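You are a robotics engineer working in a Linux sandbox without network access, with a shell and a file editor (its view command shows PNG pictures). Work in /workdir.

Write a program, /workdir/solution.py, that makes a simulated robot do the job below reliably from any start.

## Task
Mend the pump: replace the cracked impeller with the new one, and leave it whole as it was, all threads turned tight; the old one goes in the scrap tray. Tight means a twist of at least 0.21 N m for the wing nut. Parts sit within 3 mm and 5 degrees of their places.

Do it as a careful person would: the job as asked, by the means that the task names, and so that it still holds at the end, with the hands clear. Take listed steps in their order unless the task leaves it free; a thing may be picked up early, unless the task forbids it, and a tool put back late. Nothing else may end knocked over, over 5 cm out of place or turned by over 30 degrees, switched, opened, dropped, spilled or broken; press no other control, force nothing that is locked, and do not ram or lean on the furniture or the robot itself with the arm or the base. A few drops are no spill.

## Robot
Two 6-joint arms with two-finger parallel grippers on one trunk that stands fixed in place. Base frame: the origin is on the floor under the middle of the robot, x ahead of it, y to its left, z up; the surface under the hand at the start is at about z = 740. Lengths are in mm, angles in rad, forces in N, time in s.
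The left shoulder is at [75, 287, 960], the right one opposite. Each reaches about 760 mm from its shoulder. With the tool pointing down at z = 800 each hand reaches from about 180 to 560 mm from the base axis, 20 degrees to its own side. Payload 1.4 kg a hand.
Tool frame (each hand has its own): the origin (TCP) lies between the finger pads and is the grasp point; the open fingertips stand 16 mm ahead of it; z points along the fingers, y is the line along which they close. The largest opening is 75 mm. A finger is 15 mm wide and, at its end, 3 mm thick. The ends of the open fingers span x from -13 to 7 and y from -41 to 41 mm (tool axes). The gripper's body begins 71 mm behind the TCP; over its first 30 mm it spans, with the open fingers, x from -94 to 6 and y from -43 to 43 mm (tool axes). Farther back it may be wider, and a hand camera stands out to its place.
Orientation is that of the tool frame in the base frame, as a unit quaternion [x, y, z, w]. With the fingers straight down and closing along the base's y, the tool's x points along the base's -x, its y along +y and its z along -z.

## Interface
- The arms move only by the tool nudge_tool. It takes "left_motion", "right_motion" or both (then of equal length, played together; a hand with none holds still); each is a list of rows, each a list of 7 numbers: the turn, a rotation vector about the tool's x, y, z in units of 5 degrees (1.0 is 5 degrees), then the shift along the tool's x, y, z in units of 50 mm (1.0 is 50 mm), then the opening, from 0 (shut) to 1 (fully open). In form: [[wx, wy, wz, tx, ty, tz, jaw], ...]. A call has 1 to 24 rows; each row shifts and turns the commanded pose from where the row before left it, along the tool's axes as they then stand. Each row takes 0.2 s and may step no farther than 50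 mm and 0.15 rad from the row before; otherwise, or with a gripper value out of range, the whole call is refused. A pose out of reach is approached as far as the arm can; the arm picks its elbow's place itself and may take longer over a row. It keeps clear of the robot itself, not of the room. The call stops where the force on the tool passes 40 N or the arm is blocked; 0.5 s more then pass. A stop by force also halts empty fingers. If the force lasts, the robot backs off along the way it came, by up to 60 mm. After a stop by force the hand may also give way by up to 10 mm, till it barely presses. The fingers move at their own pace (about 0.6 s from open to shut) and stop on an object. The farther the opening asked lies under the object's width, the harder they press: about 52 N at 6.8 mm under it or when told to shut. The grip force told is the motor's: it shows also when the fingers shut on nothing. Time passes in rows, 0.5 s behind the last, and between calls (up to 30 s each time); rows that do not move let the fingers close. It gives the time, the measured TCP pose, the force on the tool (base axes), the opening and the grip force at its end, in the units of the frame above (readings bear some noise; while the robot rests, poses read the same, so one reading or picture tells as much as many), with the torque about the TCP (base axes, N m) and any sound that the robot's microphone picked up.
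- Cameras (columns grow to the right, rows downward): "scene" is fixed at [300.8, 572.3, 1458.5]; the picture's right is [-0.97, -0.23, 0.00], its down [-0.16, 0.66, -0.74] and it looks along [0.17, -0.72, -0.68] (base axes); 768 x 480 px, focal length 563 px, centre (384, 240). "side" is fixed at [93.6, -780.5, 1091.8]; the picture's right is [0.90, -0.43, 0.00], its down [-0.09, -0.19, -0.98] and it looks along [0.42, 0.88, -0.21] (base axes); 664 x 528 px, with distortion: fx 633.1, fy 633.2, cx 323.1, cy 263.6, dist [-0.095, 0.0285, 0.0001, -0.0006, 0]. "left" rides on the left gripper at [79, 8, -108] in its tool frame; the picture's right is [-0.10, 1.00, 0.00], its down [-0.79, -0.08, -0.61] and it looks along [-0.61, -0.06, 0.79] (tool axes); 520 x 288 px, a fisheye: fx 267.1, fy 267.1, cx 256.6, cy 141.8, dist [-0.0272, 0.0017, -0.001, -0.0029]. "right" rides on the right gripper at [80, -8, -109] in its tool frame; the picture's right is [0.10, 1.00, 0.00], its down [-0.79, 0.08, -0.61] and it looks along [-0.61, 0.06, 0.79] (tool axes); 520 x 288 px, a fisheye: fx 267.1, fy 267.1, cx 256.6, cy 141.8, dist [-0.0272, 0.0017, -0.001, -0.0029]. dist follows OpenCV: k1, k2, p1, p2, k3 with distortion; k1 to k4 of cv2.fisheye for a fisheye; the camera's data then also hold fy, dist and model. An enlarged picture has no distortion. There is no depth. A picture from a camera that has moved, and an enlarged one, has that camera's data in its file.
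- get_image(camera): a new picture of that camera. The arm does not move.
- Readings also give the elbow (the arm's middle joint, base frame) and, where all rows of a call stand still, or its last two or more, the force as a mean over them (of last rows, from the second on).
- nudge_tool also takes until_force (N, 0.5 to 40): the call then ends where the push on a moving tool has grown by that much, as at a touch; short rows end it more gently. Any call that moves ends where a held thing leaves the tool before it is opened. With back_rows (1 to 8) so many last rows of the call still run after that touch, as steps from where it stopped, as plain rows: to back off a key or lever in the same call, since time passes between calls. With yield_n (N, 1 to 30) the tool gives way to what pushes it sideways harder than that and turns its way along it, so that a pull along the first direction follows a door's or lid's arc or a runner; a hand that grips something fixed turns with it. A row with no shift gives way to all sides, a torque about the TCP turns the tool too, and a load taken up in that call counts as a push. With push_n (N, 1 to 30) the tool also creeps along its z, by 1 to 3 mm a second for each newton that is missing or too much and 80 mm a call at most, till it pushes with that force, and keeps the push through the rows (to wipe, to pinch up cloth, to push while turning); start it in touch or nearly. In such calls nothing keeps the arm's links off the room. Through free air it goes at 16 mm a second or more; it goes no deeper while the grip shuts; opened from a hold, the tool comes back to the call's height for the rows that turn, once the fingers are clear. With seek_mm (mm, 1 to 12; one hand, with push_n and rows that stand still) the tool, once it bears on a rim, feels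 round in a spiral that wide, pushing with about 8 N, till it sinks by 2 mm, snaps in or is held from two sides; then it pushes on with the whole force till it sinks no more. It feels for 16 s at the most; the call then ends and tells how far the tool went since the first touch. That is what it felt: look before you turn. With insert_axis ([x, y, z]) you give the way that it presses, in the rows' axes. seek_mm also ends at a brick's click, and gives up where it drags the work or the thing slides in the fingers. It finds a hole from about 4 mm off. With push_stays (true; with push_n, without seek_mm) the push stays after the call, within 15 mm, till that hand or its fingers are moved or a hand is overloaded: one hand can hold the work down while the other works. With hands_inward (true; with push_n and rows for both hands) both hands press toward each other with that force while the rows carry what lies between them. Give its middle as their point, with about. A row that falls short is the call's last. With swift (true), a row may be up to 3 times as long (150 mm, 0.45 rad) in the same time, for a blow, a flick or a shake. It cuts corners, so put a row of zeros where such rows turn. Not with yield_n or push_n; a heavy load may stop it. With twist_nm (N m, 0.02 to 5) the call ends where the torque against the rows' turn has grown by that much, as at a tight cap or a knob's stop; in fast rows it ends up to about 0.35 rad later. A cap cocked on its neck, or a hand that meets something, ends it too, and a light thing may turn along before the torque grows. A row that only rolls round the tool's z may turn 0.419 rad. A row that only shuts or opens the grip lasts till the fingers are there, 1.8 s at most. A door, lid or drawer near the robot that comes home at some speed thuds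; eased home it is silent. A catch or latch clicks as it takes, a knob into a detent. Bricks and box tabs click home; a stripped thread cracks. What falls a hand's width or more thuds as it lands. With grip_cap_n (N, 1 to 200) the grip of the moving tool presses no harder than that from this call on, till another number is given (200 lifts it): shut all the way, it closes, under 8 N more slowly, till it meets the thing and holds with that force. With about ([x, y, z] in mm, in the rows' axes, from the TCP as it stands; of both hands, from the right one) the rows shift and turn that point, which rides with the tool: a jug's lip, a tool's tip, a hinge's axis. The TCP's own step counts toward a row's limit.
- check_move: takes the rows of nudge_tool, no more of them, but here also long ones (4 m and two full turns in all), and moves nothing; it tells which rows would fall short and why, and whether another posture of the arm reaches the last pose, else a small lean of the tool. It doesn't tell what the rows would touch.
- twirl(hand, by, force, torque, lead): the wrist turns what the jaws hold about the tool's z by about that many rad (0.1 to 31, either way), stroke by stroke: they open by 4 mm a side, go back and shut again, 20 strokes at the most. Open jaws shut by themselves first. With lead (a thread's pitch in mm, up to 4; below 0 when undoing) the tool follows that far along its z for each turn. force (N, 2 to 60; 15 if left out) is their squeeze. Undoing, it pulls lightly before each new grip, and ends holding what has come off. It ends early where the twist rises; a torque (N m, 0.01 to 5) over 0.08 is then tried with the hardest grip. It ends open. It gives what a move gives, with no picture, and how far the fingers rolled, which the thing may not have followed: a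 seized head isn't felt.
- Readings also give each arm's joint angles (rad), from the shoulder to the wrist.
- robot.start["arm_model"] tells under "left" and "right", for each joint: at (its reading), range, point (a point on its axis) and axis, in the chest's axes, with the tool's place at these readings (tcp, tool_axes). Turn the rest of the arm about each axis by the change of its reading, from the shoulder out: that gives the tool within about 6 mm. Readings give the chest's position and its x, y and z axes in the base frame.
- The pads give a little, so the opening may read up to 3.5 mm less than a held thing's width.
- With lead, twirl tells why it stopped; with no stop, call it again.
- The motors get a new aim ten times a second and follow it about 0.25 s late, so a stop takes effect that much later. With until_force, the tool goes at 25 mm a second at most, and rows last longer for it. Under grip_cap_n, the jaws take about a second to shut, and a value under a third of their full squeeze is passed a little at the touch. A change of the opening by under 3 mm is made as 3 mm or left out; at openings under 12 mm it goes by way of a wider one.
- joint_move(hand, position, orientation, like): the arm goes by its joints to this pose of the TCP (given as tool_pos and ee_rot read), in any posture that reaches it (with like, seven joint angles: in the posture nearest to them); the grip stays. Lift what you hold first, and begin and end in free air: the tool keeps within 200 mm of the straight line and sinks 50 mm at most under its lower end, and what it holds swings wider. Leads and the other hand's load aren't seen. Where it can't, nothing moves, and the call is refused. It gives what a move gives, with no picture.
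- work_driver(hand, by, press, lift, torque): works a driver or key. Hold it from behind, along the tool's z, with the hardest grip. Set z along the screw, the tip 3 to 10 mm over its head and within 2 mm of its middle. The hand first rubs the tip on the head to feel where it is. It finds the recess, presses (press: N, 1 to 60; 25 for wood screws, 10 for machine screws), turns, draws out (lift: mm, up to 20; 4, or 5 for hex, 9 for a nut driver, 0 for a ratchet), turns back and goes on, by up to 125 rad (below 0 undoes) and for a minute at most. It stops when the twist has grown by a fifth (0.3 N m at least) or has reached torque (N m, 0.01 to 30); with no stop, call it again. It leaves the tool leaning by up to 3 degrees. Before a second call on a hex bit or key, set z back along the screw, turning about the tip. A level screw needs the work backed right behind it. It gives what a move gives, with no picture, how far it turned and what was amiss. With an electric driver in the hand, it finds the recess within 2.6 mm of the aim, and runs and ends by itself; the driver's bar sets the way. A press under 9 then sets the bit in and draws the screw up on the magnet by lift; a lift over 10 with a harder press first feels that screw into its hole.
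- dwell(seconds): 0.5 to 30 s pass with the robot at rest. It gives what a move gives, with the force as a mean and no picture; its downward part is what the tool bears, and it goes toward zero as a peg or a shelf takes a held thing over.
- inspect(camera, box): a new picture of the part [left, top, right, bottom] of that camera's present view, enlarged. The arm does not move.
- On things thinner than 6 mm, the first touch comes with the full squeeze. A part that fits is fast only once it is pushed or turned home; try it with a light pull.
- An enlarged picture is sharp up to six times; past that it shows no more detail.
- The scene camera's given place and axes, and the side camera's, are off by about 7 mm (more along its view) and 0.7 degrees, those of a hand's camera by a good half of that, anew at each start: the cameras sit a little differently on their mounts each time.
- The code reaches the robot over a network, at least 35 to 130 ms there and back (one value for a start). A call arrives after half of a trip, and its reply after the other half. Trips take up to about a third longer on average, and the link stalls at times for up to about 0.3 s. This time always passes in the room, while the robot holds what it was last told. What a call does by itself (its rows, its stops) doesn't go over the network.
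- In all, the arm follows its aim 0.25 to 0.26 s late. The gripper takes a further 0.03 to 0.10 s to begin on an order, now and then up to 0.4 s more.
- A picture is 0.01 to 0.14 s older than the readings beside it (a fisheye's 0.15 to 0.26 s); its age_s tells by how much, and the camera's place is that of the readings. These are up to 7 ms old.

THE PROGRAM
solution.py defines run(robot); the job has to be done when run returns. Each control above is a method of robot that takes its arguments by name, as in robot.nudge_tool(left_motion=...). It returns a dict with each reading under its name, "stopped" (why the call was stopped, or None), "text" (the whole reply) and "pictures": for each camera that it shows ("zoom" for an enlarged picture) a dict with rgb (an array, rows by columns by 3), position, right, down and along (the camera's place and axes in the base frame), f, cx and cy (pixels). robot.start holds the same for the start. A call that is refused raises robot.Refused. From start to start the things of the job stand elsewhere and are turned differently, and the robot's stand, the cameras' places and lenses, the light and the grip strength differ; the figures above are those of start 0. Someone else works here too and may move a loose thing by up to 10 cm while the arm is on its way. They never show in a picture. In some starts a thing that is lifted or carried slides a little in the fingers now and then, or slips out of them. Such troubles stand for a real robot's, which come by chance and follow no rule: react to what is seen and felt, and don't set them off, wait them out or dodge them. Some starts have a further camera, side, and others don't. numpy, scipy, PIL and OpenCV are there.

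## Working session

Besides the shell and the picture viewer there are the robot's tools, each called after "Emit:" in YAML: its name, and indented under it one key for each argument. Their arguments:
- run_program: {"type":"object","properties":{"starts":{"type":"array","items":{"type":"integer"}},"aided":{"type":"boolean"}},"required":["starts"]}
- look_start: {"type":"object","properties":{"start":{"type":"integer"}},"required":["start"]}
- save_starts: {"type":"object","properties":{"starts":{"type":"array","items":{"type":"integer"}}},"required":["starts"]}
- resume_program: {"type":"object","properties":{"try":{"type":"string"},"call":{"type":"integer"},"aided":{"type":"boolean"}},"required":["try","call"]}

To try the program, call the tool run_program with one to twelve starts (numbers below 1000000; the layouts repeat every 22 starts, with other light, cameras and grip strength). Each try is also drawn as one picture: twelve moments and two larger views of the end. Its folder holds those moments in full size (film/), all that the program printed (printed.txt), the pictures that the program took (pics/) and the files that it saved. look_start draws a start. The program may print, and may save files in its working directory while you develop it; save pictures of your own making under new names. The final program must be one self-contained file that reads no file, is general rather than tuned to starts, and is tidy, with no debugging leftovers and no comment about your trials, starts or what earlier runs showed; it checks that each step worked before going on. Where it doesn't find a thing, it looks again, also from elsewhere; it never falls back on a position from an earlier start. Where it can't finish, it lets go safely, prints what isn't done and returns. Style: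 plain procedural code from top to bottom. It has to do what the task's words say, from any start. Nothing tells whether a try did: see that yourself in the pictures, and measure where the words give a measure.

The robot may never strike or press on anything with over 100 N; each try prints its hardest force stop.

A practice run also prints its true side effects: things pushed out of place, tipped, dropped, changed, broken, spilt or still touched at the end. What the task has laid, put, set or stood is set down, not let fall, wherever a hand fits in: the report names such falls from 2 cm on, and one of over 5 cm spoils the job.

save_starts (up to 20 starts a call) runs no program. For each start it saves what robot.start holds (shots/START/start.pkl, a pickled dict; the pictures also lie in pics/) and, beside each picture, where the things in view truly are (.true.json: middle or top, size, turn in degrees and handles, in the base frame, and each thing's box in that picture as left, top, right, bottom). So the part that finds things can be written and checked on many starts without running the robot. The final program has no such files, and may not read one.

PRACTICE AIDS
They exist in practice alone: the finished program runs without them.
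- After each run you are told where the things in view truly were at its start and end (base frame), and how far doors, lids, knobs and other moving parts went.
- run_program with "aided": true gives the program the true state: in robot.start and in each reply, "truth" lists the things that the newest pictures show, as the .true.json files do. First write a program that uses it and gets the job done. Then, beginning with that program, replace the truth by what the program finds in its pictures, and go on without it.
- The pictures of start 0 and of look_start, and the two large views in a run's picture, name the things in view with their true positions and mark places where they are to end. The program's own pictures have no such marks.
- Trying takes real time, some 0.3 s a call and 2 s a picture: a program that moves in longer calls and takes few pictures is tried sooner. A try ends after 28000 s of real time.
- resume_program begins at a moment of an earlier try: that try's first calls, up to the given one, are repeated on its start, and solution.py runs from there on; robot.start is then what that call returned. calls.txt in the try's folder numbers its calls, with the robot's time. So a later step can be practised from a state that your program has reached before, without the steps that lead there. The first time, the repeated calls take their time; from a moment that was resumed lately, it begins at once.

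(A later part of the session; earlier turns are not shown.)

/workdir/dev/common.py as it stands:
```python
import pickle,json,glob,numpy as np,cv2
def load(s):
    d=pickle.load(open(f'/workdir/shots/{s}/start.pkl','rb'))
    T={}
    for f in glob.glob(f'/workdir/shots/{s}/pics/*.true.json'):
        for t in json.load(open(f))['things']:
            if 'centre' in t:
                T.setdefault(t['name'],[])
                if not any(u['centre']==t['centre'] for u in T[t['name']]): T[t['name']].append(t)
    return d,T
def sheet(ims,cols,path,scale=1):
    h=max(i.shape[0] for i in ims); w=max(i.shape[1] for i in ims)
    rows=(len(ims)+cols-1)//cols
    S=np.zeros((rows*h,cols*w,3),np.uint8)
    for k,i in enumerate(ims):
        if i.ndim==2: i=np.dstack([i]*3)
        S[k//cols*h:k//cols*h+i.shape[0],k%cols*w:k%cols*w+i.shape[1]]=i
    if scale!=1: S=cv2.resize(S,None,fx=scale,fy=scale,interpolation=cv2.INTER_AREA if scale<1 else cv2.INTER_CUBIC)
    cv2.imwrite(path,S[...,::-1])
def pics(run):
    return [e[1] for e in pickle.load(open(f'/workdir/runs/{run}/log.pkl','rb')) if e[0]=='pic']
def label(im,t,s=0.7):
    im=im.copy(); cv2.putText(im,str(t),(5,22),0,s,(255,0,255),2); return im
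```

```bash
cd /workdir; cat src/g_handle.py src/h_find.py
```

```text
# ---------------------------------------------------------------- handling

GENTLE = 6  # N: a squeeze that leaves the bore of a rubber part round enough for its shaft


def grip_point(name):
    return np.array([0, 0, PARTS[name]['grip_at']])


def pinch(hand, name):
    """Shut the fingers on a part and check that it is between them."""
    narrow, wide = PARTS[name]['gaps']
    jaws(hand, 0, 1, grip_cap_n=200)
    if not narrow < ARM[hand]['gap'] < wide:
        jaws(hand, 0, 4)
    if not narrow < ARM[hand]['gap'] < wide:
        raise Trouble('the fingers did not close on the %s' % name)


def hold(hand, name):
    """Note that a pinched part now goes with the hand."""
    grasp = inv(tool_pose(hand)) @ PLACE.pop(name)
    grasp[1, 3] -= apply(grasp, grip_point(name))[1]
    ARM[hand].update(holds=name, grasp=grasp, squash=0.0, load=PARTS[name]['weight'])


def let_go(hand):
    """Ease off, open the fingers and lift the hand clear of the part."""
    arm = ARM[hand]
    arm['load'] = 0.0
    play(hand, [aim_for(hand, arm['q'])] * 3)
    jaws(hand, opening_for(release(hand)), 1)
    move(hand, at(z=40) @ tool_pose(hand), stride=12)


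def reach_for(hand, name, grip):
    """Bring the open fingers round a part, with looks at it from ever closer by."""
    make_way(hand)
    travel(hand, at(z=55) @ PLACE[name] @ grip, opening_for(name))
    for height in (24, 10):
        if not spot(hand, name):
            raise Trouble('the %s is not where it was' % name)
        move(hand, at(z=height) @ PLACE[name] @ grip, stride=8)
    for _ in range(5):
        move(hand, PLACE[name] @ grip, stride=4)
        if abs(offset(PLACE[name] @ grip, tool_pose(hand))[:3]).max() < 1.7:
            break


def carry_to(hand, pose, stride=25.0):
    move(hand, pose @ inv(ARM[hand]['grasp']), stride=stride)


def bear_to(hand, poses, press=0.0):
    """Lead the held part through poses at which it may be in touch with something."""
    return follow(hand, [pose @ inv(ARM[hand]['grasp']) for pose in poses], press=press)


def height_of(hand):
    return held_pose(hand)[2, 3]


def set_down(hand, pose):
    """Lower the held part till it stands at pose, and let go of it."""
    carry_to(hand, at(z=14) @ pose, 10)
    bear_to(hand, line(held_pose(hand), at(z=-7) @ pose, 4))
    if height_of(hand) > pose[2, 3] + 4:
        bear_to(hand, [at(z=-2) @ pose], 3)
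    if height_of(hand) > pose[2, 3] + 5:
        raise Trouble('something is in the way of the %s' % ARM[hand]['holds'])
    let_go(hand)


def push_on(hand, seat, most):
    """Push the held part down as far as it goes, with a slight wiggle and no more force than it takes."""
    part = PARTS[ARM[hand]['holds']]
    force = 2
    while force <= most:
        before = height_of(hand)
        below = raised(seat, before - 4)
        wiggle = [at(np.cos(a), np.sin(a)) @ below @ at(yaw=part['wiggle'] * np.sin(a)) for a in np.arange(6) * np.pi / 3]
        if bear_to(hand, (wiggle if before > part['meets'] - 4 and force < 12 else []) + [below], force):
            return
        went = before - height_of(hand)
        if went < 3 and height_of(hand) < seat[2, 3] - 0.15 * force:
            most = min(most, force + 4)
        force += 4 if went < 3 else -2 if went > 10 and force > 2 else 0
    bear_to(hand, [raised(seat, height_of(hand) + 0.25 * most - 2)] * 2, 1)


def miss_of(hand, meeting):
    """How far the held part is off its shaft or studs, seen from above. While it rests on them its height is known."""
    foot, eye = held_pose(hand)[:3, 3], (tool_pose(hand) @ ARM[hand]['mount'])[:3, 3]
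    if abs(foot[2] - meeting[2, 3]) < 2.5:
        foot = foot + (foot - eye) * np.clip(meeting[2, 3] - foot[2], -1, 1.5) / (foot[2] - eye[2])
    return foot[:2] - meeting[:2, 3]


def enter(hand, seat):
    """Put the held part on its shaft or studs: touch down, see how far off it is, and touch down nearer."""
    arm, name = ARM[hand], ARM[hand]['holds']
    part = PARTS[name]
    meeting, rubber = raised(seat, part['meets']), len(part['squashes']) > 0
    travel(hand, at(z=28) @ meeting @ inv(arm['grasp']))
    if rubber:
        jaws(hand, 0, 5, grip_cap_n=GENTLE)
    if not examine(hand):
        raise Trouble('the %s does not sit in the fingers as it should' % name)
    carry_to(hand, at(z=18) @ meeting, 5)
    shift = np.zeros(2)
    for aside in [(0, 0)] * 5 + [*ring(1.5, 0, count=6)[:, :2]] + [(0, 0)] * 3:
        carry_to(hand, at(z=9) @ meeting, 5)
        bear_to(hand, [at(*(shift + aside), z) @ meeting for z in np.linspace(7, -7, 7)])
        if not examine(hand):
            raise Trouble('the %s does not sit in the fingers as it should' % name)
        miss = miss_of(hand, meeting) - aside
        if np.linalg.norm(miss) < 2.2 or height_of(hand) < meeting[2, 3] - 4:
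            push_on(hand, at(*aside) @ seat, 6)
            if rubber and height_of(hand) < meeting[2, 3] - 3:
                jaws(hand, 0, 3, grip_cap_n=200)
                push_on(hand, at(*aside) @ seat, part['push'])
            if height_of(hand) < meeting[2, 3] - 5:
                return
        shift -= 0.8 * miss
    raise Trouble('the %s does not go on' % name)


def pull_off(hand):
    """Draw the held part straight up off its shaft or studs, with no more force than it takes. Tells whether it came."""
    part = PARTS[ARM[hand]['holds']]
    seat = at(*part['seat'][:3, 3], yaw_of(held_pose(hand)))
    force = 2
    while height_of(hand) < part['meets'] + 2 + 0.3 * force:
        before = height_of(hand)
        if force > part['pull'] or bear_to(hand, [raised(seat, before + rise) for rise in (3, 6)], -force):
            bear_to(hand, [raised(seat, height_of(hand) - 0.25 * force)] * 2)
            return False
        went = height_of(hand) - before
        force += 3 if went < 3 else -2 if went > 8 and force > 2 else 0
    return True


# ---------------------------------------------------------------- finding

CELL = 3.0
GRID = np.mgrid[-450:451:CELL, -450:451:CELL].transpose(1, 2, 0)
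AROUND = ((0, 0), (-110, 0), (110, 0), (0, 210), (0, -210), (-110, 210), (-110, -210), (110, 210), (110, -210))


def ground(places):
    """The height of what a thing would rest on at these places: the mat, the pump's base plate or the tray's floor."""
    heights = np.where((abs(places) < (65, 85)).all(-1), PLATE, MAT)
    if 'tray' in PLACE:
        inside = (abs((places - PLACE['tray'][:2, 3]) @ PLACE['tray'][:2, :2]) < (48, 58)).all(-1)
        heights = np.where(inside, MAT + 4, heights)
    return heights


def plan_view(picture, others):
    """Cell by cell, where a picture shows the bare mat, and where it shows something unknown on the board."""
    heights = ground(GRID) if others else np.full(GRID.shape[:2], MAT)
    points = np.dstack([GRID, heights + 0.5])
    eye = picture['pose'][:3, 3]
    pixels, shown = in_view(picture, apply(inv(picture['pose']), points))
    shown &= np.linalg.norm(points - eye, axis=2) < 2.2 * (eye[2] - MAT)
    shown[shown] = ~hidden([*others, *picture['hand']], eye, points[shown])
    strength = np.sqrt(sum((layer ** 2).sum(2) for layer in slopes(picture, 1.0)))
    smooth = shown & (cv2.remap(strength, pixels.astype(np.float32), None, cv2.INTER_LINEAR) < 0.3)
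    plain = ndimage.binary_erosion(smooth & (heights == MAT) & (abs(warmth(picture, pixels)) < 0.6))
    patches, _ = ndimage.label(plain)
    bare = plain & (patches == np.bincount(patches[plain], minlength=1).argmax())
    board = np.uint8(heights > MAT)
    if bare.any():
        cv2.fillConvexPoly(board, cv2.convexHull(cv2.findNonZero(np.uint8(bare) | board)), 1)
    clear = bare | ndimage.binary_erosion(smooth & (heights > MAT), iterations=2)
    steps = ndimage.morphological_gradient(heights, 3) > 0
    return bare, ndimage.binary_erosion(shown & (board > 0), iterations=2) & ~ndimage.binary_dilation(clear) & ~steps


def islands(picture, part, others):
    """The places where a picture shows something about as large as a part on the mat, the clearest first."""
    unknown = plan_view(picture, others)[1].astype(np.float32)
    inner, outer = (cv2.GaussianBlur(unknown, (0, 0), width * part['radius'] / CELL) for width in (0.5, 1.2))
    excess = inner - 0.8 * outer
    peaks = (excess == cv2.dilate(excess, np.ones((9, 9)))) & (excess > 0.1)
    eye = picture['pose'][:3, 3]
    return (GRID[peaks] + (eye[:2] - GRID[peaks]) * 0.35 * part['height'] / (eye[2] - MAT))[np.argsort(-excess[peaks])][:4]


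def recognise(picture, part, poses, slack, others, doubt=1):
    """The best fit of a part within about slack of one of the poses, however turned, and the share of its edges found."""
    rough, fine = np.diag([slack, slack, 2, 0.01, 0.01, 0.17]), np.diag([3, 3, 1, 0.005, 0.005, 0.05]) * doubt
    starts = [hunt(picture, part['solids'], bump(pose, np.radians([0, 0, 0, 0, 0, yaw])), rough, others)
              for pose in poses for yaw in range(0, part['symmetry'], 30)]
    return max((fit([picture], part['solids'], start, fine, others, (6, 4, 3, 3))[:2] for start in starts), key=lambda found: found[1])


def lookout(hand, place):
    """A picture from where the hand's camera sees a place on the mat well clear of the fingers."""
    ahead = at(*shoulder(hand), 965, heading_to(hand, at(*place)))
    distance = np.linalg.norm(place - shoulder(hand))
    out = np.clip(distance - 110, 230, 410)
    make_way(hand)
    travel(hand, ahead @ at(out) @ pointing(0, np.clip(np.degrees(np.arctan2(distance - out + 100, 300)) - 19, -10, 30)), 75)
    return snap(hand)


def anchor(pose):
    """Move the pump's frame to where the pump was seen."""
    shift = at(*pose[:2, 3], 0, wrap(yaw_of(pose), 180))
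    JOB['stand'] = JOB['stand'] @ shift
    JOB['bare'] = np.zeros(GRID.shape[:2], bool)
    for name in PLACE:
        if not on_pump(name):
            PLACE[name] = inv(shift) @ PLACE[name]


def find_pump(hand):
    """Look for the pump till the hand has its bearings from it."""
    pump = dict(solids=placed(BODY + part_shapes(['cover'] if seated('cover') else []), at(z=-MAT)), radius=95, height=100, symmetry=180)
    for place in AROUND:
        picture = lookout(hand, np.array(place))
        fits = [recognise(picture, pump, [at(*island, MAT)], 26, [], 6) for island in [(0, 0), *islands(picture, pump, [])]]
        pose, share = max(fits, key=lambda found: found[1])
        if share > 0.38:
            if 'bare' not in JOB or ARM[hand]['sightings'] and np.linalg.norm(offset(pose, at(z=MAT))[[0, 1, 5]] * [1, 1, 100]) > 8:
                before = JOB['stand']
                anchor(pose)
                pose = inv(JOB['stand']) @ before @ pose
            pose = at(*pose[:3, 3]) @ at(yaw=wrap(yaw_of(pose), 180))
            if bearings([aim_picture(picture), zoom(hand, apply(pose, [0, 0, 55]), 110)], 8, pose @ at(z=-MAT)):
                return
    raise Trouble('the pump is nowhere to be seen')


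def plausible(picture, name, pose):
    """Whether a part at pose would be clear of all else, and the picture shows its colour there."""
    part, others = PARTS[name], all_but(name)
    middles = apply(pose, [body['middle'] for body in part['solids'] if body['filled']])
    pixels, shown = in_view(picture, apply(inv(picture['pose']), middles))
    shown &= ~hidden([*others, *picture['hand']], picture['pose'][:3, 3], middles)
    return shown.mean() > 0.4 and clearance(middles + [0, 0, 5], others) > -1 and \
        part['warmth'][0] < np.median(warmth(picture, pixels[shown])) < part['warmth'][1]


def scan(hand, place, names):
    """Look over the mat round a place: note where it is bare, and where those of the named parts are that are missing."""
    picture = lookout(hand, place)
    bearings([picture], 4)
    for name in names:
        part = PARTS[name]
        for island in [] if name in PLACE else islands(picture, part, all_but(name)):
            close = zoom(hand, [*island, MAT + part['height'] / 2], 1.4 * part['radius'] + 20)
            pose, share = recognise(close, part, [at(*island, ground(island))], 0.25 * part['radius'] + 2, all_but(name))
            if share > SURE and plausible(close, name, pose):
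                PLACE[name] = pose
                break
    JOB['bare'] |= plan_view(picture, all_but())[0]


def find_on_pump(hand, name):
    """Tells whether a part is on its shaft or studs, and notes how it sits there."""
    part = PARTS[name]
    poses = [at(z=rise) @ part['seat'] for rise in part['stops']]
    pose, share = recognise(look(hand, name, poses[len(poses) // 2]), part, poses, 1.5, all_but(name))
    if share > SURE:
        PLACE[name] = pose
    return share > SURE


def find(name):
    """Look for a part from ever more places round where it was last seen."""
    last = PLACE.pop(name, np.eye(4))[:2, 3]
    for step in AROUND:
        hand = nearest_hand(last + step)
        scan(hand, np.clip(last + step, (-130, -330), (130, 330)), [name])
        if name in PLACE or name != 'tray' and not any(step) and np.hypot(*last) < 100 and find_on_pump(hand, name):
            return
    raise Trouble('the %s is nowhere to be seen' % name)


def survey():
    """Take bearings with both hands, map the mat and find the new impeller and the tray."""
    for hand in HANDS:
        find_pump(hand)
        own_side = JOB['stand'][:2, :2].T @ [0, SIDE[hand] * 200]
        for place in (np.zeros(2), own_side):
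            scan(hand, place, ['tray', 'new impeller'])
    for name in ('tray', 'new impeller'):
        if name not in PLACE:
            find(name)
```

```bash
cd /workdir; cat src/i_job.py; cat dev/harness.py; cat dev/common_x.py dev/x_short.py; cat build.sh
```

```text
# ---------------------------------------------------------------- moving parts about


def parking(hand, helper=None):
    """A pose on the bare mat for the held part, within easy reach of the hand and of the helper, if any."""
    name, grip = ARM[hand]['holds'], inv(ARM[hand]['grasp'])
    radius, obstacles = PARTS[name]['radius'], all_but(name)
    places, margins = GRID[::5, ::5], ndimage.distance_transform_edt(JOB['bare'])[::5, ::5] * CELL - radius
    for other, pose in PLACE.items():
        margins = np.minimum(margins, np.linalg.norm(places - pose[:2, 3], axis=2) - PARTS[other]['radius'] - radius - 20)
    costs = np.linalg.norm(places - held_pose(hand)[:2, 3], axis=2) + 0.5 * np.linalg.norm(places - shoulder(hand), axis=2) - 6 * np.minimum(margins, 15)
    places = places[margins > -4][np.argsort(costs[margins > -4])]
    for wanted in (0.15, 0.06, 0.0):
        for place in places:
            pose = at(*place, MAT, heading_to(hand, at(*place)) - yaw_of(grip))
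            tools = [(hand, pose @ grip)] + [(helper, at(*place, MAT) @ grip_on(name, heading_to(helper, pose), 20)) for _ in range(bool(helper))]
            if all(ease(one, tool, name, obstacles) > wanted for one, tool in tools):
                return pose
    raise Trouble('there is no free place for the %s' % name)


def park(hand, helper=None):
    """Set the held part down on the mat."""
    name, pose = ARM[hand]['holds'], parking(hand, helper)
    travel(hand, at(z=30) @ pose @ inv(ARM[hand]['grasp']))
    examine(hand)
    set_down(hand, pose)
    if not spot(hand, name):
        raise Trouble('the %s does not stand where it was put' % name)


def fetch(name, targets):
    """Pick up a part so that it can be brought to one of the targets; where no hand can do both, pass it on by way of the mat."""
    for _ in range(3):
        way = best_way(name, targets)
        hand, grip = way or best_way(name, [PLACE[name]]) or (None, None)
        if hand is None:
            break
        reach_for(hand, name, grip)
        engaged = on_pump(name)
        pinch(hand, name)
        hold(hand, name)
        if engaged and not pull_off(hand):
            raise Trouble('the %s does not come off' % name)
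        if way:
            return hand
        park(hand, nearest_hand(targets[0][:3, 3]))
    raise Trouble('the %s is out of reach' % name)


# ---------------------------------------------------------------- the wing nuts

PITCH = 1.0
TWIST = 0.35  # N m as the motors read it: well over what is asked, whatever their friction adds
ON_STUD = (0.7, 0.7, 1.5, 0.01, 0.01, 0.08)


def at_nut(hand, name, angle):
    """The tool's pose on a nut at its present height, turned by angle from the arm's own heading."""
    seat = PARTS[name]['seat']
    return raised(seat, PLACE[name][2, 3]) @ grip_on(name, heading_to(hand, seat) + angle, 13)


def angle_at(hand, name, pose):
    return wrap(yaw_of(pose) - heading_to(hand, PARTS[name]['seat']))


def come_to_nut(name):
    """Bring the open fingers round a nut on its stud. Gives the hand."""
    hand = nearest_hand(PARTS[name]['seat'][:3, 3])
    make_way(hand)
    travel(hand, at(z=45) @ at_nut(hand, name, 0), opening_for(name))
    if not find_on_pump(hand, name):
        raise Trouble('the %s is not on its stud' % name)
    for height in (22, 8, 0):
        move(hand, at(z=height) @ at_nut(hand, name, 0), stride=8)
    return hand


def turn_to(hand, name, angle, press=0.0):
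    """Turn the tool round a nut's stud, briskly if it has far to go."""
    start = angle_at(hand, name, tool_pose(hand))
    count = int(max(np.ceil(abs(angle - start) / 23), 2))
    follow(hand, [at_nut(hand, name, step) for step in np.linspace(start, angle, count + 1)[1:]], press=press, swift=count > 2)


def regrip(hand, name, way, behind=0):
    """Take a nut by its wing tips for a stroke (way 1 undoes it, -1 does it up); a grip from behind bears more twist."""
    jaws(hand, opening_for(name), 1)
    for again in range(3):
        angle = wrap(angle_at(hand, name, PLACE[name]) + way * 10, 180) - way * (10 + behind)
        if again and abs(angle - angle_at(hand, name, tool_pose(hand))) < 3:
            break
        turn_to(hand, name, angle)
        if not spot(hand, name, ON_STUD) and not find_on_pump(hand, name):
            raise Trouble('the %s is not on its stud' % name)
    for _ in range(3):
        if np.linalg.norm(offset(at_nut(hand, name, angle), tool_pose(hand))[:3]) > 2.5:
            move(hand, at_nut(hand, name, angle), stride=4)
    pinch(hand, name)
    return angle


def stroke(hand, name, angle, end, press=0.0):
    """Turn the pinched nut from angle to end."""
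    PLACE[name] = bump(PLACE[name], np.r_[0, 0, PITCH * (end - angle) / 360, 0, 0, np.radians(end - angle)])
    turn_to(hand, name, end, press)
    return end


def unscrew(name):
    """Undo a nut and lift it off. Gives the hand that holds it."""
    hand = come_to_nut(name)
    free_at = PARTS[name]['seat'][2, 3] + PARTS[name]['rests_at']
    for count in range(24):
        angle = regrip(hand, name, 1, 0 if count else 6)
        if not count:
            angle = stroke(hand, name, angle, min(angle + 25, 90))
        elif PLACE[name][2, 3] > free_at - 0.4 or count > 14:
            angle = stroke(hand, name, angle, 0)
            hold(hand, name)
            before = held_pose(hand)
            if pull_off(hand):
                return hand
            PLACE[release(hand)] = before
        stroke(hand, name, angle, 90)
    raise Trouble('the %s does not come off' % name)


def tighten(hand, name, angle):
    """Turn the pinched nut on in small steps, feeling the twist. Tells whether it is tight before the stroke ends."""
    arm = ARM[hand]
    gap, twists = arm['gap'], [0.0, 0.0]
    while angle > -92 and np.mean(twists[-2:]) < TWIST and abs(arm['gap'] - gap) < 1.3 and twists[-1] > max(twists) - 0.15:
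        angle = stroke(hand, name, angle, max(angle - (12 if max(twists[-2:]) < 0.12 else 3), -92))
        twists.append(arm['torque'][2] + np.cross(tool_pose(hand)[:3, 3] - PLACE[name][:3, 3], arm['force'])[2] / 1000)
    play(hand, [aim_for(hand, arm['q'])] * 2)
    return np.mean(twists[-2:]) >= TWIST


def do_up(name):
    """Run a nut down its stud and turn it tight."""
    hand, seat, tight = come_to_nut(name), PARTS[name]['seat'][2, 3], False
    for _ in range(28):
        near = PLACE[name][2, 3] < seat + 1.1
        angle = regrip(hand, name, -1, 7 if near else 0)
        if near or PLACE[name][2, 3] < seat + 1.1:
            tight = tighten(hand, name, angle)
        else:
            stroke(hand, name, angle, -90, 3 if PLACE[name][2, 3] > seat + PARTS[name]['rests_at'] - 0.8 else 0)
        if tight:
            break
    jaws(hand, opening_for(name), 1)
    turn_to(hand, name, 0)
    move(hand, at(z=25) @ tool_pose(hand), stride=12)
    if not (tight and find_on_pump(hand, name) and seated(name, 2)):
        raise Trouble('the %s is not tight on the cover' % name)


# ---------------------------------------------------------------- the job


def take_off(name):
    """Take a nut or the cover off the pump and stand it on the mat."""
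    if on_pump(name):
        park(unscrew(name) if name in NUTS else fetch(name, [PLACE[name]]))


def in_tray(name):
    x, y, z = apply(inv(PLACE['tray']), PLACE[name][:3, 3])
    return abs(x) < 40 and abs(y) < 50 and z < 40


def scrap(name):
    """Stand a part in the tray."""
    if not in_tray(name):
        hand = fetch(name, [PLACE['tray'] @ at(z=4, yaw=yaw) for yaw in range(0, 360, 30)])
        target = best_target(hand, [PLACE['tray'] @ at(z=4, yaw=yaw) for yaw in range(0, 360, 30)])
        turned = inv(PLACE['tray']) @ target
        travel(hand, at(z=60) @ target @ inv(ARM[hand]['grasp']))
        if not spot(hand, 'tray'):
            raise Trouble('the tray is not where it was')
        examine(hand)
        set_down(hand, PLACE['tray'] @ turned)
        if not (spot(hand, name) and spot(hand, 'tray') and in_tray(name)):
            raise Trouble('the %s is not in the tray' % name)


def is_on(name):
    """Whether a part is as far down on its shaft or studs as it goes without being turned."""
    return on_pump(name) and PLACE[name][2, 3] < PARTS[name]['seat'][2, 3] + PARTS[name]['rests_at'] + 1.8 and tilt_of(PLACE[name]) < 6


def put_on(name):
    """Put a part on its shaft or studs."""
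    if not is_on(name):
        seat = PARTS[name]['seat']
        seats = [seat @ at(yaw=yaw) for yaw in range(0, 360, 20)] if name in NUTS else alike(name, seat)
        hand = fetch(name, seats)
        seat = best_target(hand, seats)
        enter(hand, seat)
        let_go(hand)
        PLACE[name] = at(z=PARTS[name]['rests_at']) @ seat
        if not (spot(hand, name, (1, 1, 3, 0.02, 0.02, 0.05)) and is_on(name)):
            raise Trouble('the %s has not gone home' % name)


def screw_on(name):
    put_on(name)
    do_up(name)


def free_hands():
    """Set down or leave in place whatever is held, and take the open hands up."""
    for hand in HANDS:
        arm = ARM[hand]
        if arm['holds'] and not over_seat(arm['holds'], held_pose(hand), -4):
            try:
                park(hand)
            except Trouble as trouble:
                print(trouble)
        if arm['holds']:
            let_go(hand)
        elif tool_pose(hand)[2, 3] < 900:
            play(hand, [aim_for(hand, arm['q'])] * 2)
            jaws(hand, max(arm['gap'], 45), 1)
            move(hand, at(z=40) @ tool_pose(hand), stride=12)


def attempt(step, name):
    """Do a step; after a mishap, free the hands, see how things stand and try again."""
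    for count in range(6):
        try:
            if count:
                free_hands()
                if count > 1:
                    survey()
                for sought in ['tray'] * (step is scrap) + [name]:
                    find(sought)
            return step(name)
        except Trouble as trouble:
            print('Mishap: %s.' % trouble)
    raise Trouble('too many mishaps with the %s' % name)


STEPS = [(take_off, 'left nut', 'take off the left nut'), (take_off, 'right nut', 'take off the right nut'),
         (take_off, 'cover', 'lift off the cover'), (scrap, 'old impeller', 'put the old impeller in the tray'),
         (put_on, 'new impeller', 'fit the new impeller'), (put_on, 'cover', 'put the cover back'),
         (screw_on, 'left nut', 'tighten the left nut'), (screw_on, 'right nut', 'tighten the right nut')]


def run(robot):
    set_up(robot)
    PLACE.clear()
    PLACE.update({name: PARTS[name]['seat'] for name in (*NUTS, 'cover', 'old impeller')})
    done = 0
    try:
        for hand in HANDS:
            calibrate(hand)
        survey()
        for step, name, _ in STEPS:
            attempt(step, name)
            done += 1
    except (Trouble, robot.Refused) as trouble:
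        print('Stopped: %s. Not done: %s.' % (trouble, ', '.join(words for _, _, words in STEPS[done:])))
    try:
        free_hands()
        for hand in HANDS:
            rest(hand)
    except (Trouble, robot.Refused) as trouble:
        print('The hands could not be taken back: %s.' % trouble)

# ======== dev harness
import pickle, os, sys, time, builtins
np.set_printoptions(precision=2, suppress=True, linewidth=220)
DEV = dict(n=0, log=[], out=None, truth={}, t0=time.time())
def say(*a):
    if DEV['out'] is None: DEV['out'] = open('log.txt', 'w')
    builtins.print(f"#{DEV['n']}|{time.time()-DEV['t0']:.0f}s", *[round(float(x), 2) if isinstance(x, (float, np.floating)) else x for x in a], file=DEV['out'], flush=True)
def deg(x): return np.r_[x[:3], np.degrees(x[3:])]
def desc(T):
    return f"{T[:3,3].round(1)} yaw {yaw_of(T):.1f} tilt {min(tilt_of(T),180-tilt_of(T)):.1f}"
def take_truth(r):
    for t in r.get('truth') or []:
        if 'centre' in t or 'name' in t:
            key = t['name']
            DEV['truth'].setdefault(key, [])
    if r.get('truth'):
        DEV['last'] = r['truth']
class Spy:
    def __init__(self, robot):
        self.robot = robot; self.start = robot.start; self.Refused = robot.Refused; take_truth(robot.start)
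    def __getattr__(self, name):
        def call(**k):
            r = getattr(self.robot, name)(**k); DEV['n'] += 1; DEV['reply'] = r; take_truth(r)
            if name not in ('get_image', 'inspect', 'check_move'):
                hs = [h for h in HANDS if h + '_motion' in k] or [k.get('hand', 'right')]; h = hs[0]
                extra = [l for l in r['text'].split('\n') if l and not l.startswith(('time:', 'left_', 'right_', 'chest', 'left joints', 'right joints'))]
                if DEV.get('verbose') or extra:
                    say('  ', name, h, len(k.get(h + '_motion', [])), {a: b for a, b in k.items() if 'motion' not in a} or '', 't', r['time'], r[h + '_tool_pos'], 'F', r[h + '_contact_force'], 'T', r[h + '_wrist_torque'], 'gap', r[h + '_finger_gap'], r[h + '_grip_force'], [e[:150] for e in extra] or '')
            return r
        return call
def keep(picture, tag=''):
    os.makedirs('k', exist_ok=True)
    p = {a: b for a, b in picture.items() if a != 'maps' and not isinstance(a, tuple)}
    p['rgb'] = cv2.imencode('.png', p['rgb'])[1]
    p.update(tag=tag, truth=DEV.get('last'), mount=ARM[p['of']]['mount'] if p.get('of') in ARM else None, place=dict(PLACE), stand=JOB['stand'], holds=ARM[p['of']]['holds'] if p.get('of') in ARM else None, grasp=ARM[p['of']].get('grasp') if p.get('of') in ARM else None)
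    pickle.dump(p, open(f"k/{DEV['n']:04d}_{tag}.pkl", 'wb')); return picture
def checkpoint(name):
    st = dict(ARM=ARM, JOB={a: b for a, b in JOB.items() if a != 'robot'}, PLACE=PLACE, n=DEV['n'], start={a: b for a, b in JOB['robot'].start.items()})
    pickle.dump(st, open(f'cp_{name}.pkl', 'wb')); say('checkpoint', name)
def restore(robot, path):
    st = pickle.load(open('/workdir/runs/' + path, 'rb'))
    ARM.update(st['ARM']); JOB.update(st['JOB']); PLACE.update(st['PLACE']); DEV['n'] = st['n']
    for h in HANDS: ARM[h].setdefault('load', 0.0); ARM[h].setdefault('trim', np.zeros(6))
    spy = Spy(robot); spy.start = st['start']; JOB['robot'] = spy; return spy
def truths(*names):
    return [(t['name'], t.get('centre'), {a: b for a, b in t.items() if a not in ('name', 'centre', 'box', 'box_px')}) for t in DEV.get('last', []) if any(n in t['name'] for n in names)]
def state(hand, tag=''):
    a = ARM[hand]; say(tag, desc(tool_pose(hand)), 'F', a['force'], 'T', a['torque'], 'gap', a['gap'], a['grip'])
def tr(*n): say([(t[0], t[1], t[2].get('yaw'), t[2].get('tilt'), t[2].get('foot_top_z')) for t in truths(*n)])
def spied(name, after, before=None):
    inner = globals()[name]
    def outer(*a, **k):
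        if before: before(*a, **k)
        try: r = inner(*a, **k)
        except Trouble as e:
            if not getattr(e, 'told', 0): e.told = 1; say('!!', name, e); [state(h) for h in HANDS if h in [x for x in a if isinstance(x, str)]]
            raise
        after(r, *a, **k); return r
    globals()[name] = outer
def true_of(name, pose):
    if not DEV.get('last'): return ''
    key = {'ld': 'cracked', 'ew': 'new', 'ov': 'cover', 'ef': 'nut', 'ig': 'nut', 'ra': 'tray'}[name[1:3]]
    for t in DEV['last']:
        if t['name'] == 'pump body' and 'centre' in t: DEV['pump'] = np.array(t['centre']) * [1, 1, 0]
    o = DEV.get('pump', np.zeros(3))
    c = [(np.array(t[1]) - o, t[2].get('yaw'), t[2].get('tilt'), t[2].get('foot_top_z')) for t in truths(key) if t[1]]
    return ('true', min(c, key=lambda x: np.hypot(*(x[0] - pose[:3, 3])[:2]))) if c else ''
def _fit(r, pictures, solids, pose, *a, **k): DEV['fit'] = r
spied('fit', _fit)
spied('snap', lambda r, h, w=None: DEV.setdefault('snaps', []).append((DEV['n'], r)))
def flush_snaps():
    n = DEV['n']
    for DEV['n'], p in DEV.pop('snaps', []): keep(p, 'z' if p.get('model') != 'fisheye' else 'w')
    DEV['n'] = n
spied('bearings', lambda r, ps, doubt, *a: (say('bearings', r, doubt, DEV['fit'][1], deg(offset(DEV['fit'][0], at(z=SEAT)))), flush_snaps()))
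def _match(r, p, s, pose, *a): DEV.setdefault('m', []).append((round(float(r[1]), 2), desc(r[0]), deg(offset(r[0], pose)).round(1)))
def _best(*a, end=''): m = DEV.pop('m', None) or [(0,)]; say(*a, len(m), *max(m, key=lambda x: x[0]), end)
spied('match', _match); spied('spot', lambda r, h, n, *a: _best('spot', n, r, end=true_of(n, PLACE[n])))
spied('examine', lambda r, h: _best('examine', r, ARM[h]['squash'], ARM[h]['gap'], end=true_of(ARM[h]['holds'], held_pose(h))))
spied('recognise', lambda r, p, part, poses, *a: (say('recognise r', part['radius'], poses[0][:2, 3].round(), r[1], desc(r[0])), flush_snaps()))
spied('plausible', lambda r, p, n, pose: say('plausible', n, r, np.median(warmth(p, project(p, apply(inv(p['pose']) @ pose, [b['middle'] for b in PARTS[n]['solids'] if b['filled']]))))))
spied('carry_to', lambda r, h, pose, *a: say('carry err', offset(held_pose(h), pose)[:3].round(1), 'trim', ARM[h]['trim'][:3].round(1)))
spied('bear_to', lambda r, h, poses, press=0: say('bear', press, desc(held_pose(h)), 'F', ARM[h]['force'].round(), ARM[h]['gap']))
spied('miss_of', lambda r, *a: say('miss', r))
spied('pinch', lambda r, h, n: state(h, 'pinch ' + n) if 'nut' not in n or not on_pump(n) else 0)
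spied('stroke', lambda r, h, n, y, e, *a: say('stroke', round(y), round(e), 'read', desc(tool_pose(h)), 'Tz', ARM[h]['torque'][2], 'F', ARM[h]['force'].round(), ARM[h]['gap'], ARM[h]['grip']))
spied('let_go', lambda r, h: state(h, 'let go'))
spied('travel', lambda r, h, goal, *a, **k: say('travel', h, desc(tool_pose(h)), 'err', offset(tool_pose(h), goal)[:3].round(1), ARM[h]['gap']))
spied('best_way', lambda r, n, *a: say('way', n, r and r[0], r and desc(r[1])))
spied('parking', lambda r, h, *a: say('parking', a, desc(r)))
spied('anchor', lambda r, p: say('anchor', desc(JOB['stand'])))
spied('enter', lambda r, h, *a: say('== entered', desc(held_pose(h))))
spied('calibrate', lambda r, h: say('mount', h, deg(offset(ARM[h]['mount'], ARM[h]['told_mount']))))
spied('survey', lambda r: (say('== survey', [(n, desc(PLACE[n]), true_of(n, PLACE[n])) for n in ('tray', 'new impeller') if n in PLACE]), cv2.imwrite(f"bare{DEV['n']}.png", JOB['bare'] * np.uint8(255)), checkpoint(f"s{DEV['n']}")))
for _n in ('move', 'play', 'reach_for', 'regrip', 'come_to_nut', 'do_up', 'unscrew', 'park', 'fetch', 'set_down', 'find', 'find_pump', 'look'): spied(_n, lambda *a, **k: 0)
def _done(r, step, name): say('== done', step.__name__, name, 't', DEV['reply'].get('time')); checkpoint(f"{DEV['n']}")
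spied('attempt', _done)
spied('free_hands', lambda r: 0, lambda: say('== free hands'))
def print(*a): say('== PRINT', *a); builtins.print(*a)
real_run = run
def run(robot):
    try: real_run(Spy(robot))
    except Exception:
        import traceback; say(traceback.format_exc()); raise
    finally: flush_snaps()
    say('== end', DEV['reply'].get('time'))
class Abort(Exception): pass
_fh = free_hands
def free_hands():
    DEV['mishaps'] = DEV.get('mishaps', 0) + 1
    if DEV['mishaps'] == 4: raise Abort()
    _fh()
_find = find
def find(name):
    try: _find(name)
    except Trouble as e:
        if 'nowhere' in str(e): say('== PRINT', e); raise Abort()
        raise
_run = run
def run(robot):
    try: _run(robot)
    except Abort: say('== aborted')
#!/bin/bash
# usage: build.sh experiment.py
cd /workdir; cat src/[a-x]_*.py dev/harness.py "$@" > solution.py; python3 -m py_compile solution.py
```

```bash
cd /workdir; ls dev runs; cat dev/e14.py; cat dev/kv.py; cat dev/sub.py; cat dev/lg.sh; nproc; free -g
```

```text
dev:
common.py
common_x.py
e1.py
e10.py
e11.py
e12.py
e13.py
e14.py
e2.py
e3.py
e4.py
e5.py
e6.py
e7.py
e8.py
e9.py
ed1.py
ed2.py
f1.py
f2.py
f3.py
geo0.py
harness.py
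k1.py
kin0.py
kv.py
lg.sh
m1.py
m2.py
m3.py
m4.py
mock.py
mounts.pkl
r1.py
r2.py
s1.py
shape.pkl
shapefit.py
sub.py
t1.py
t10.py
t11.py
t12.py
t2.py
t3.py
t4.py
t5.py
t6.py
t7.py
t8.py
t9.py
v1.py
v2.py
v3.py
v4.py
v5.py
v6.py
v7.py
v8.py
views.pkl
vis0.py
x_base.py
x_short.py
x_survey.py

runs:
003_start0
004_start0
005_start0
005_start22
006_start0
006_start1
006_start14
006_start2
006_start22
006_start3
006_start4
006_start5
006_start6
006_start8
007_start0
008_start0
009_start0
010_start0
011_start0
012_start0
013_start0
014_start0
015_start0
016_start0
016_start1
016_start2
016_start3
017_start2
018_start0
019_start0
020_start0
021_start0
022_start0
023_start1
023_start14
023_start15
023_start3
024_start1
024_start14
024_start15
024_start3
025_start1
025_start14
025_start15
025_start3
026_start10
026_start11
026_start12
026_start13
026_start16
026_start17
026_start18
026_start19
026_start20
026_start21
026_start7
026_start9
027_start18
028_start18
029_start18
def drop(hand, name, dist, heading):
    arm = ARM[hand]; seat = best_target(hand, [at(yaw=y) @ PARTS[name]['seat'] if name not in NUTS else PARTS[name]['seat'] @ at(yaw=y) for y in range(0, 360, 60 if name != 'cover' else 180)])
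    u = np.r_[np.cos(np.radians(heading)), np.sin(np.radians(heading)), 0]
    top = raised(seat, 868); inward = dist < 0; d = abs(dist)
    a, b = (d + 75, d - 50) if inward else (d - 75, d + 50)
    travel(hand, at(*(u * a)) @ top @ inv(arm['grasp']))
    poses = [arm['aim']] + [aim_for(hand, q) for q in trace(hand, [at(*(u * s)) @ top @ inv(arm['grasp']) for s in np.linspace(a, b, 6)[1:]])]
    steps = [offset(inv(p) @ q, np.eye(4)).round(8) for p, q in zip(poses, poses[1:])]
    rows = [[*(np.degrees(s[3:]) / 5).tolist(), *(s[:3] / 50).tolist(), 0 if i < 3 else .7] for i, s in enumerate(steps)]
    note(JOB['robot'].nudge_tool(**{hand + '_motion': rows})); arm.update(aim=poses[-1], jaw=.7); release(hand)
    move(hand, at(z=40) @ tool_pose(hand))
def run(robot):
    robot = restore(robot, '026_start18/cp_341.pkl'); rng = np.random.default_rng(SEED)
    try:
        for name in ORDER:
            for trial in range(3):
                try: hand = fetch(name, alike(name, PARTS[name]['seat']))
                except Trouble: free_hands(); break
                heading = yaw_of(at(yaw=rng.uniform(90, 140) * rng.choice([-1, 1])))
                if name in NUTS: heading = np.sign(PARTS[name]['seat'][1, 3]) * rng.uniform(110, 150)
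                dist = rng.uniform(10, 110 if name == 'cover' else 80 if 'imp' in name else 45) * rng.choice([-1, 1])
                drop(hand, name, dist, heading); last = PLACE.pop(name)
                p = lookout(hand, last[:2, 3] * .7); bearings([p], 4); t = true_of(name, last)
                if 'imp' in name and not t or name == 'cover' and not t: say('== unseen'); break
                c = t[1][0]; keep(zoom(hand, c, 1.4 * PARTS[name]['radius'] + 20), 'dz'); keep(p, 'dw')
                say('== drop', name, round(dist), round(heading), t[1])
                if t[1][2] > 12 or c[2] > 800:
                    for h, pl in ((other_than(hand), c[:2]), (hand, c[:2] + [100, 0])):
                        p = lookout(h, pl); bearings([p], 4); keep(zoom(h, c, 1.4 * PARTS[name]['radius'] + 20), 'dz'); keep(p, 'dw')
                    PLACE[name] = at(*c[:2], c[2] - PARTS[name]['height'] / 2); break
                try: scan(hand, c[:2], [name])
                except Trouble: pass
                if name not in PLACE: say('== not found'); PLACE[name] = at(*c[:2], c[2] - PARTS[name]['height'] / 2); break
    except Exception:
        import traceback; say(traceback.format_exc())
    flush_snaps()
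SEED = len(os.listdir('/workdir/runs')); ORDER = [['left nut', 'right nut', 'new impeller', 'cover'], ['cover', 'new impeller', 'right nut']][SEED % 2]
import glob,pickle,sys,re
for f in sorted(glob.glob('/workdir/src/[a-x]_*.py')): exec(open(f).read())
from common import sheet,label
np.set_printoptions(precision=2,suppress=True,linewidth=220)
def deg(x): return np.r_[x[:3],np.degrees(x[3:])]
def desc(T): return f"{T[:3,3].round(1)} yaw {yaw_of(T):.1f} tilt {min(tilt_of(T),180-tilt_of(T)):.1f}"
def kept(run,pat=''):
    out=[]
    for f in sorted(glob.glob(f'/workdir/runs/{run}*/k/*.pkl')):
        if re.search(pat,f.split('/')[-1]):
            p=pickle.load(open(f,'rb'));p['rgb']=cv2.imdecode(p['rgb'],1);p['file']=f.split('/')[-1][:-4];p['run']=f.split('/')[-3];out.append(p)
    return out
def draw(p,items,scale=1,im=None,col=(0,255,0),gap=3):
    if im is None: im=cv2.resize(p['rgb'],None,fx=scale,fy=scale,interpolation=cv2.INTER_CUBIC)
    for solids,T in items:
        _,px,_=model_edges(p,solids,T,p.get('hand',[]),gap/scale)
        for u,v in np.round((px+.5)*scale-.5).astype(int): im[v,u]=col
    return im
def crop(p,P,r,size=400):
    Q=apply(inv(p['pose']),P);u,v=project(p,Q);s=size/2/(p['f']*r/np.linalg.norm(Q))
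    q=dict(p);q['rgb']=cv2.warpAffine(p['rgb'],np.array([[s,0,size/2-.5-s*u],[0,s,size/2-.5-s*v]]),(size,size),flags=cv2.INTER_CUBIC)
    q['f']=p['f']*s;q['cx']=(p['cx']-.5-u)*s+size/2;q['cy']=(p['cy']-.5-v)*s+size/2
    if 'fy' in p:q['fy']=p['fy']*s
    return {a:b for a,b in q.items() if a!='maps' and not isinstance(a,tuple)}
def sub(path, a, b):
    path='/workdir/'+path
    s=open(path).read(); assert s.count(a)==1,(path,a,s.count(a)); open(path,'w').write(s.replace(a,b))
def subdef(path, name, text):
    import re
    path='/workdir/'+path
    s=open(path).read(); m=re.search(r'^def '+name+r'\(.*?(?=^\S|\Z)',s,re.S|re.M); assert m,(path,name)
    tail=s[m.end():]; open(path,'w').write(s[:m.start()]+text.strip('\n')+('\n\n\n' if tail else '\n')+tail if text else s[:m.start()]+tail)
#!/bin/bash
# lg.sh run [from-regex]
sed -n "/${2:-.}/,\$p" /workdir/runs/$1/log.txt | grep -v 'bearings True 2.5 0.[5-9]' | sed 's/  */ /g; s/|[0-9]*s//; s/\[ /[/g; s/\. / /g; s/\.\]/]/g' | cut -c1-${W:-170}
2
               total        used        free      shared  buff/cache   available
Mem:               3           0           3           0           0           3
Swap:              0           0           0
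```

```bash
cd /workdir; cat dev/mock.py; cat dev/f3.py; ls runs/028* runs/029* | head -80
```

```text
import sys, os, glob, types
sys.path.insert(0, '/workdir/dev')
from common import load
for f in sorted(glob.glob('/workdir/src/[a-x]_*.py')): exec(compile(open(f).read(), f, 'exec'))
exec(open('/workdir/dev/harness.py').read())
W = {}
class Mock:
    class Refused(Exception): pass
    def __init__(s, d): s.start = d; s.r = dict(d); s.aim = {}; s.t = 0; s.minroom = 9
    def nudge_tool(s, **k):
        h = [h for h in HANDS if h + '_motion' in k][0]; a = ARM[h]; rows = k[h + '_motion']; assert 1 <= len(rows) <= 24
        aim = s.aim.get(h, forward(h, a['q'])[0]); q = a['q']
        for r in rows:
            lim = 3 if k.get('swift') else 1
            assert np.linalg.norm(r[3:6]) <= lim and np.radians(5 * np.linalg.norm(r[:3])) <= .15 * lim
            aim = aim @ frame(turn(np.radians(5 * np.array(r[:3]))), 50 * np.array(r[3:6])); q2 = inverse(h, aim, q)
            if q2 is None: say('!!! IK fail'); W['bad'] = W.get('bad', 0) + 1
            else: q = q2
            s.minroom = min(s.minroom, room(h, q))
        s.aim[h] = aim; s.t += .2 * len(rows) + .6; T = forward(h, q)[0]
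        if a['holds']:
            n = a['holds']; P = inv(JOB['stand']) @ T @ a['grasp']; floor = MAT; top = 2000
            if np.hypot(*(P[:2, 3] - PARTS[n]['seat'][:2, 3])) < 25: floor = PARTS[n]['seat'][2, 3] + PARTS[n]['rests_at']; T[:2, 3] -= (P[:2, 3] - PARTS[n]['seat'][:2, 3]) * (P[2, 3] < PARTS[n]['meets'])
            T[2, 3] += max(floor - P[2, 3], 0); q = inverse(h, T, q)
        gap = rows[-1][6] * 75; tool = inv(JOB['stand']) @ T; tz = 0
        if gap == 0:
            n = a['holds'] or min(PLACE, key=lambda n: np.linalg.norm(PLACE[n][:3, 3] + [0, 0, PARTS[n].get('grip_at', 900)] - tool[:3, 3])); gap = 11 if 'imp' in n else 30.8
            if n in NUTS and n in PLACE and W.get('up'): tz = max(0, 836 - PLACE[n][2, 3]) * 360 * .009
        s.r = dict(s.r, **{h + '_joint angles': np.insert(q, 2, 0), h + '_tool_pos': T[:3, 3], h + '_finger_gap': gap, h + '_wrist_torque': [0, 0, tz]}, time=s.t, stopped=None, text='')
        return s.r
def calibrate(hand):
    move(hand, inv(JOB['stand']) @ at(330, SIDE[hand] * 250, 900) @ pointing(0, 0)); move(hand, at(z=70) @ tool_pose(hand))
def snap(hand, w=None): return {}
def look(*a): return {}
def bearings(*a): return True
def spot(hand, name, *a): return True
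def examine(hand): return True
def find_on_pump(hand, name): return True
def find_pump(hand):
    lookout(hand, np.zeros(2))
    if 'bare' not in JOB: anchor(inv(JOB['stand']) @ W['pump'])
def scan(hand, place, names):
    lookout(hand, place); G = GRID
    for n in names: PLACE.setdefault(n, W[n])
    b = (abs(G[..., 0] + 12) < 148) & (abs(G[..., 1]) < 380) & ~((abs(G[..., 0]) < 72) & (abs(G[..., 1]) < 92)) & ~((G[..., 0] > 0) & (abs(G[..., 1]) < 90))
    for x, y, r in ((-95, 175, 8), (-95, 245, 8), (*W['new impeller'][:2, 3], 38), (*W['new impeller'][:2, 3] + [25, 0], 35)): b &= np.hypot(G[..., 0] - x, G[..., 1] - y) > r
    JOB['bare'] = b & ~((abs(G[..., 0] - 85) < 72) & (abs(G[..., 1] + 230) < 68))
_ctn = come_to_nut
def come_to_nut(name): W['last'] = dict(PLACE); return _ctn(name)
_du = do_up
def do_up(name): W['up'] = 1; return _du(name)
exec(open('/workdir/dev/common_x.py').read())
def checkpoint(n): pass
def keep(*a): pass
STEPS = [(globals()[s.__name__ if s.__name__ != 'outer' else s], n, w) for s, n, w in STEPS]
os.makedirs('/tmp/mock', exist_ok=True); os.chdir('/tmp/mock')
for s in map(int, sys.argv[1:]):
    d, T = load(s); W.clear(); c = np.array(T['pump body'][0]['centre']) * [1, 1, 0]; W['pump'] = at(*c)
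    t = T['new impeller'][0]; W['new impeller'] = at(*(np.array(t['centre']) - c)[:2], MAT, t['yaw'] + 90); W['tray'] = at(70, -230, MAT)
    DEV.update(n=0, out=open(f'log{s}.txt', 'w'), t0=time.time()); m = Mock(d); run(m); DEV['out'].close()
    L = open(f'log{s}.txt').read().split('\n')
    builtins.print(s, c[:2], 'calls', DEV['n'], 't', round(m.t), 'cpu', round(time.time() - DEV['t0']), 'room', round(m.minroom, 2), 'bad', W.get('bad'), [l.split(' ', 1)[1][:90] for l in L if '!!' in l][:3])
    builtins.print('    ', *[' '.join(l.split()[1:]).replace('(None,) ','').replace('752.','').split('] yaw')[0].split(' [-3')[0].split(' [ ')[0] if 0 else (' '.join(l.split('parking')[1].replace('(None,)','').split('752')[0].split()) if 'parking' in l else l.split('way')[1].split('[')[0].strip()+'/'+l.split()[-1]) for l in L if 'parking' in l or ' way ' in l], sep=' | ')
import sys, os, glob, types
sys.path.insert(0, '/workdir/dev')
from common import load
for f in sorted(glob.glob('/workdir/src/[a-x]_*.py')): exec(compile(open(f).read(), f, 'exec'))
exec(open('/workdir/dev/harness.py').read())
def snap(h, w=None): return aim_picture(dict(d['pictures'][h], blur=.8, of=h, q=ARM[h]['q'], gap=ARM[h]['gap']))
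def travel(*a): pass
exec(open('/workdir/dev/common_x.py').read())
def checkpoint(n): pass
os.chdir('/tmp/mock'); DEV['out'] = sys.stdout
d, T = load(int(sys.argv[1])); set_up(types.SimpleNamespace(start=d)); PLACE.update({name: PARTS[name]['seat'] for name in (*NUTS, 'cover', 'old impeller')})
survey(); find('left nut')
runs/028_start18:
calls.txt
film
film.png
k
log.txt
pics
printed.txt
solution.py

runs/029_start18:
calls.txt
film
film.png
k
log.txt
pics
printed.txt
solution.py
```

```bash
cd /workdir; for r in runs/026*; do echo $r $(grep -E 'spot tray|recognise r 78' $r/log.txt | sed -E 's/.*spot tray (True|False) [0-9]+ ([0-9.]+).*/s\2/; s/.*recognise r 78 \[[^]]*\] ([0-9.]+).*/r\1/' ); done; for r in runs/026*; do grep '== survey' $r/log.txt | head -1 | cut -c1-330 | sed 's/  */ /g'; done
```

```text
runs/026_start10 r0.26 r0.86 s0.93 s0.93
runs/026_start11 r0.26 r0.69 s0.67 s0.62
runs/026_start12 r0.16 r0.53 r0.85 s0.81 s0.92
runs/026_start13 r0.24 r0.8 s0.93 s0.93
runs/026_start16 r0.24 r0.6 s0.69 s0.94
runs/026_start17 r0.21 r0.46 s0.17 r0.97 r0.73 s0.4 r0.84 s0.93 s0.94
runs/026_start18 r0.43 r0.54 r0.83 s0.82 s0.88
runs/026_start19 r0.2 r0.8 s0.58 r0.97 s0.95 s0.9
runs/026_start20 r0.15 r0.67 s0.94 s0.96
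runs/026_start21 r0.81 s0.94 s0.94
runs/026_start7 r0.29 r0.8 s0.94 s0.93
runs/026_start9 r0.33 r0.85 s0.8 s0.85
#44|74s == survey [('tray', '[ 70. -232.6 753.8] yaw 1.3 tilt 0.5', ('true', (array([ 70., -230., 764.]), -90.0, 0, [752.0, 777.0]))), ('new impeller', '[-28.8 171.5 751.5] yaw 4.7 tilt 0.2', ('true', (array([-29., 170., 774.]), 35.0, 0, [752.0, 796.0])))]
#46|78s == survey [('tray', '[ 73.3 -236.7 750.9] yaw 0.5 tilt 0.3', ('true', (array([ 70., -230., 764.]), -90.0, 0, [752.0, 777.0]))), ('new impeller', '[-59.1 179.2 753.2] yaw 6.6 tilt 0.3', ('true', (array([-57., 177., 774.]), -143.0, 0, [752.0, 796.0])))]
#47|78s == survey [('tray', '[ 71.8 -231.3 751. ] yaw 1.7 tilt 1.3', ('true', (array([ 70., -230., 764.]), -90.0, 0, [752.0, 777.0]))), ('new impeller', '[-19.2 236.6 753.1] yaw 25.2 tilt 0.7', ('true', (array([-19., 233., 774.]), -125.0, 0, [752.0, 796.0])))]
#44|77s == survey [('tray', '[ 69.5 -233.9 752.8] yaw -1.0 tilt 0.2', ('true', (array([ 70., -230., 764.]), -90.0, 0, [752.0, 777.0]))), ('new impeller', '[-25. 146.3 753.2] yaw 57.5 tilt 0.3', ('true', (array([-24., 144., 774.]), 148.0, 0, [752.0, 796.0])))]
#45|78s == survey [('tray', '[ 68.1 -225.3 753.5] yaw -0.7 tilt 0.7', ('true', (array([ 70., -230., 764.]), -90.0, 0, [752.0, 777.0]))), ('new impeller', '[ 2.8 184.4 750.3] yaw 27.9 tilt 0.2', ('true', (array([ 2., 184., 774.]), 178.0, 0, [752.0, 796.0])))]
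#44|76s == survey [('tray', '[ 81.5 -206.3 752.5] yaw 87.9 tilt 0.7', ('true', (array([ 70., -230., 764.]), -90.0, 0, [752.0, 777.0]))), ('new impeller', '[-23.5 252.1 751.6] yaw 12.6 tilt 0.4', ('true', (array([-23., 250., 774.]), 43.0, 0, [752.0, 796.0])))]
#46|80s == survey [('tray', '[ 73.4 -230.9 750.3] yaw 179.6 tilt 1.0', ('true', (array([ 70., -230., 764.]), -90.0, 0, [752.0, 777.0]))), ('new impeller', '[ 56. 271.3 751.7] yaw 14.8 tilt 0.1', ('true', (array([ 56., 269., 774.]), 45.0, 0, [752.0, 796.0])))]
#47|85s == survey [('tray', '[ 76.2 -241.5 747.6] yaw 0.0 tilt 0.4', ('true', (array([ 70., -230., 764.]), -90.0, 0, [752.0, 777.0]))), ('new impeller', '[ 3.8 282. 753.7] yaw 39.1 tilt 0.3', ('true', (array([ 5., 279., 774.]), 129.0, 0, [752.0, 796.0])))]
#47|74s == survey [('tray', '[ 71.4 -232.7 751.9] yaw -1.1 tilt 0.1', ('true', (array([ 70., -230., 764.]), -90.0, 0, [752.0, 777.0]))), ('new impeller', '[-17.4 173.5 752.4] yaw 48.6 tilt 0.6', ('true', (array([-17., 171., 774.]), -41.0, 0, [752.0, 796.0])))]
#44|75s == survey [('tray', '[ 72.6 -233.1 753. ] yaw -0.1 tilt 0.5', ('true', (array([ 70., -230., 764.]), -90.0, 0, [752.0, 777.0]))), ('new impeller', '[-57.6 196.1 752.6] yaw 10.4 tilt 0.4', ('true', (array([-57., 193., 774.]), -139.0, 0, [752.0, 796.0])))]
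#44|78s == survey [('tray', '[ 70.7 -226.4 753.1] yaw -0.4 tilt 0.8', ('true', (array([ 70., -230., 764.]), -90.0, 0, [752.0, 777.0]))), ('new impeller', '[ 42.2 252.1 753.1] yaw 26.6 tilt 0.3', ('true', (array([ 42., 249., 774.]), -63.0, 0, [752.0, 796.0])))]
#44|72s == survey [('tray', '[ 72.8 -235.2 751. ] yaw -0.1 tilt 0.6', ('true', (array([ 70., -230., 764.]), -90.0, 0, [752.0, 777.0]))), ('new impeller', '[ 26.9 142.1 751.5] yaw 42.5 tilt 0.1', ('true', (array([ 27., 141., 774.]), -107.0, 0, [752.0, 796.0])))]
```

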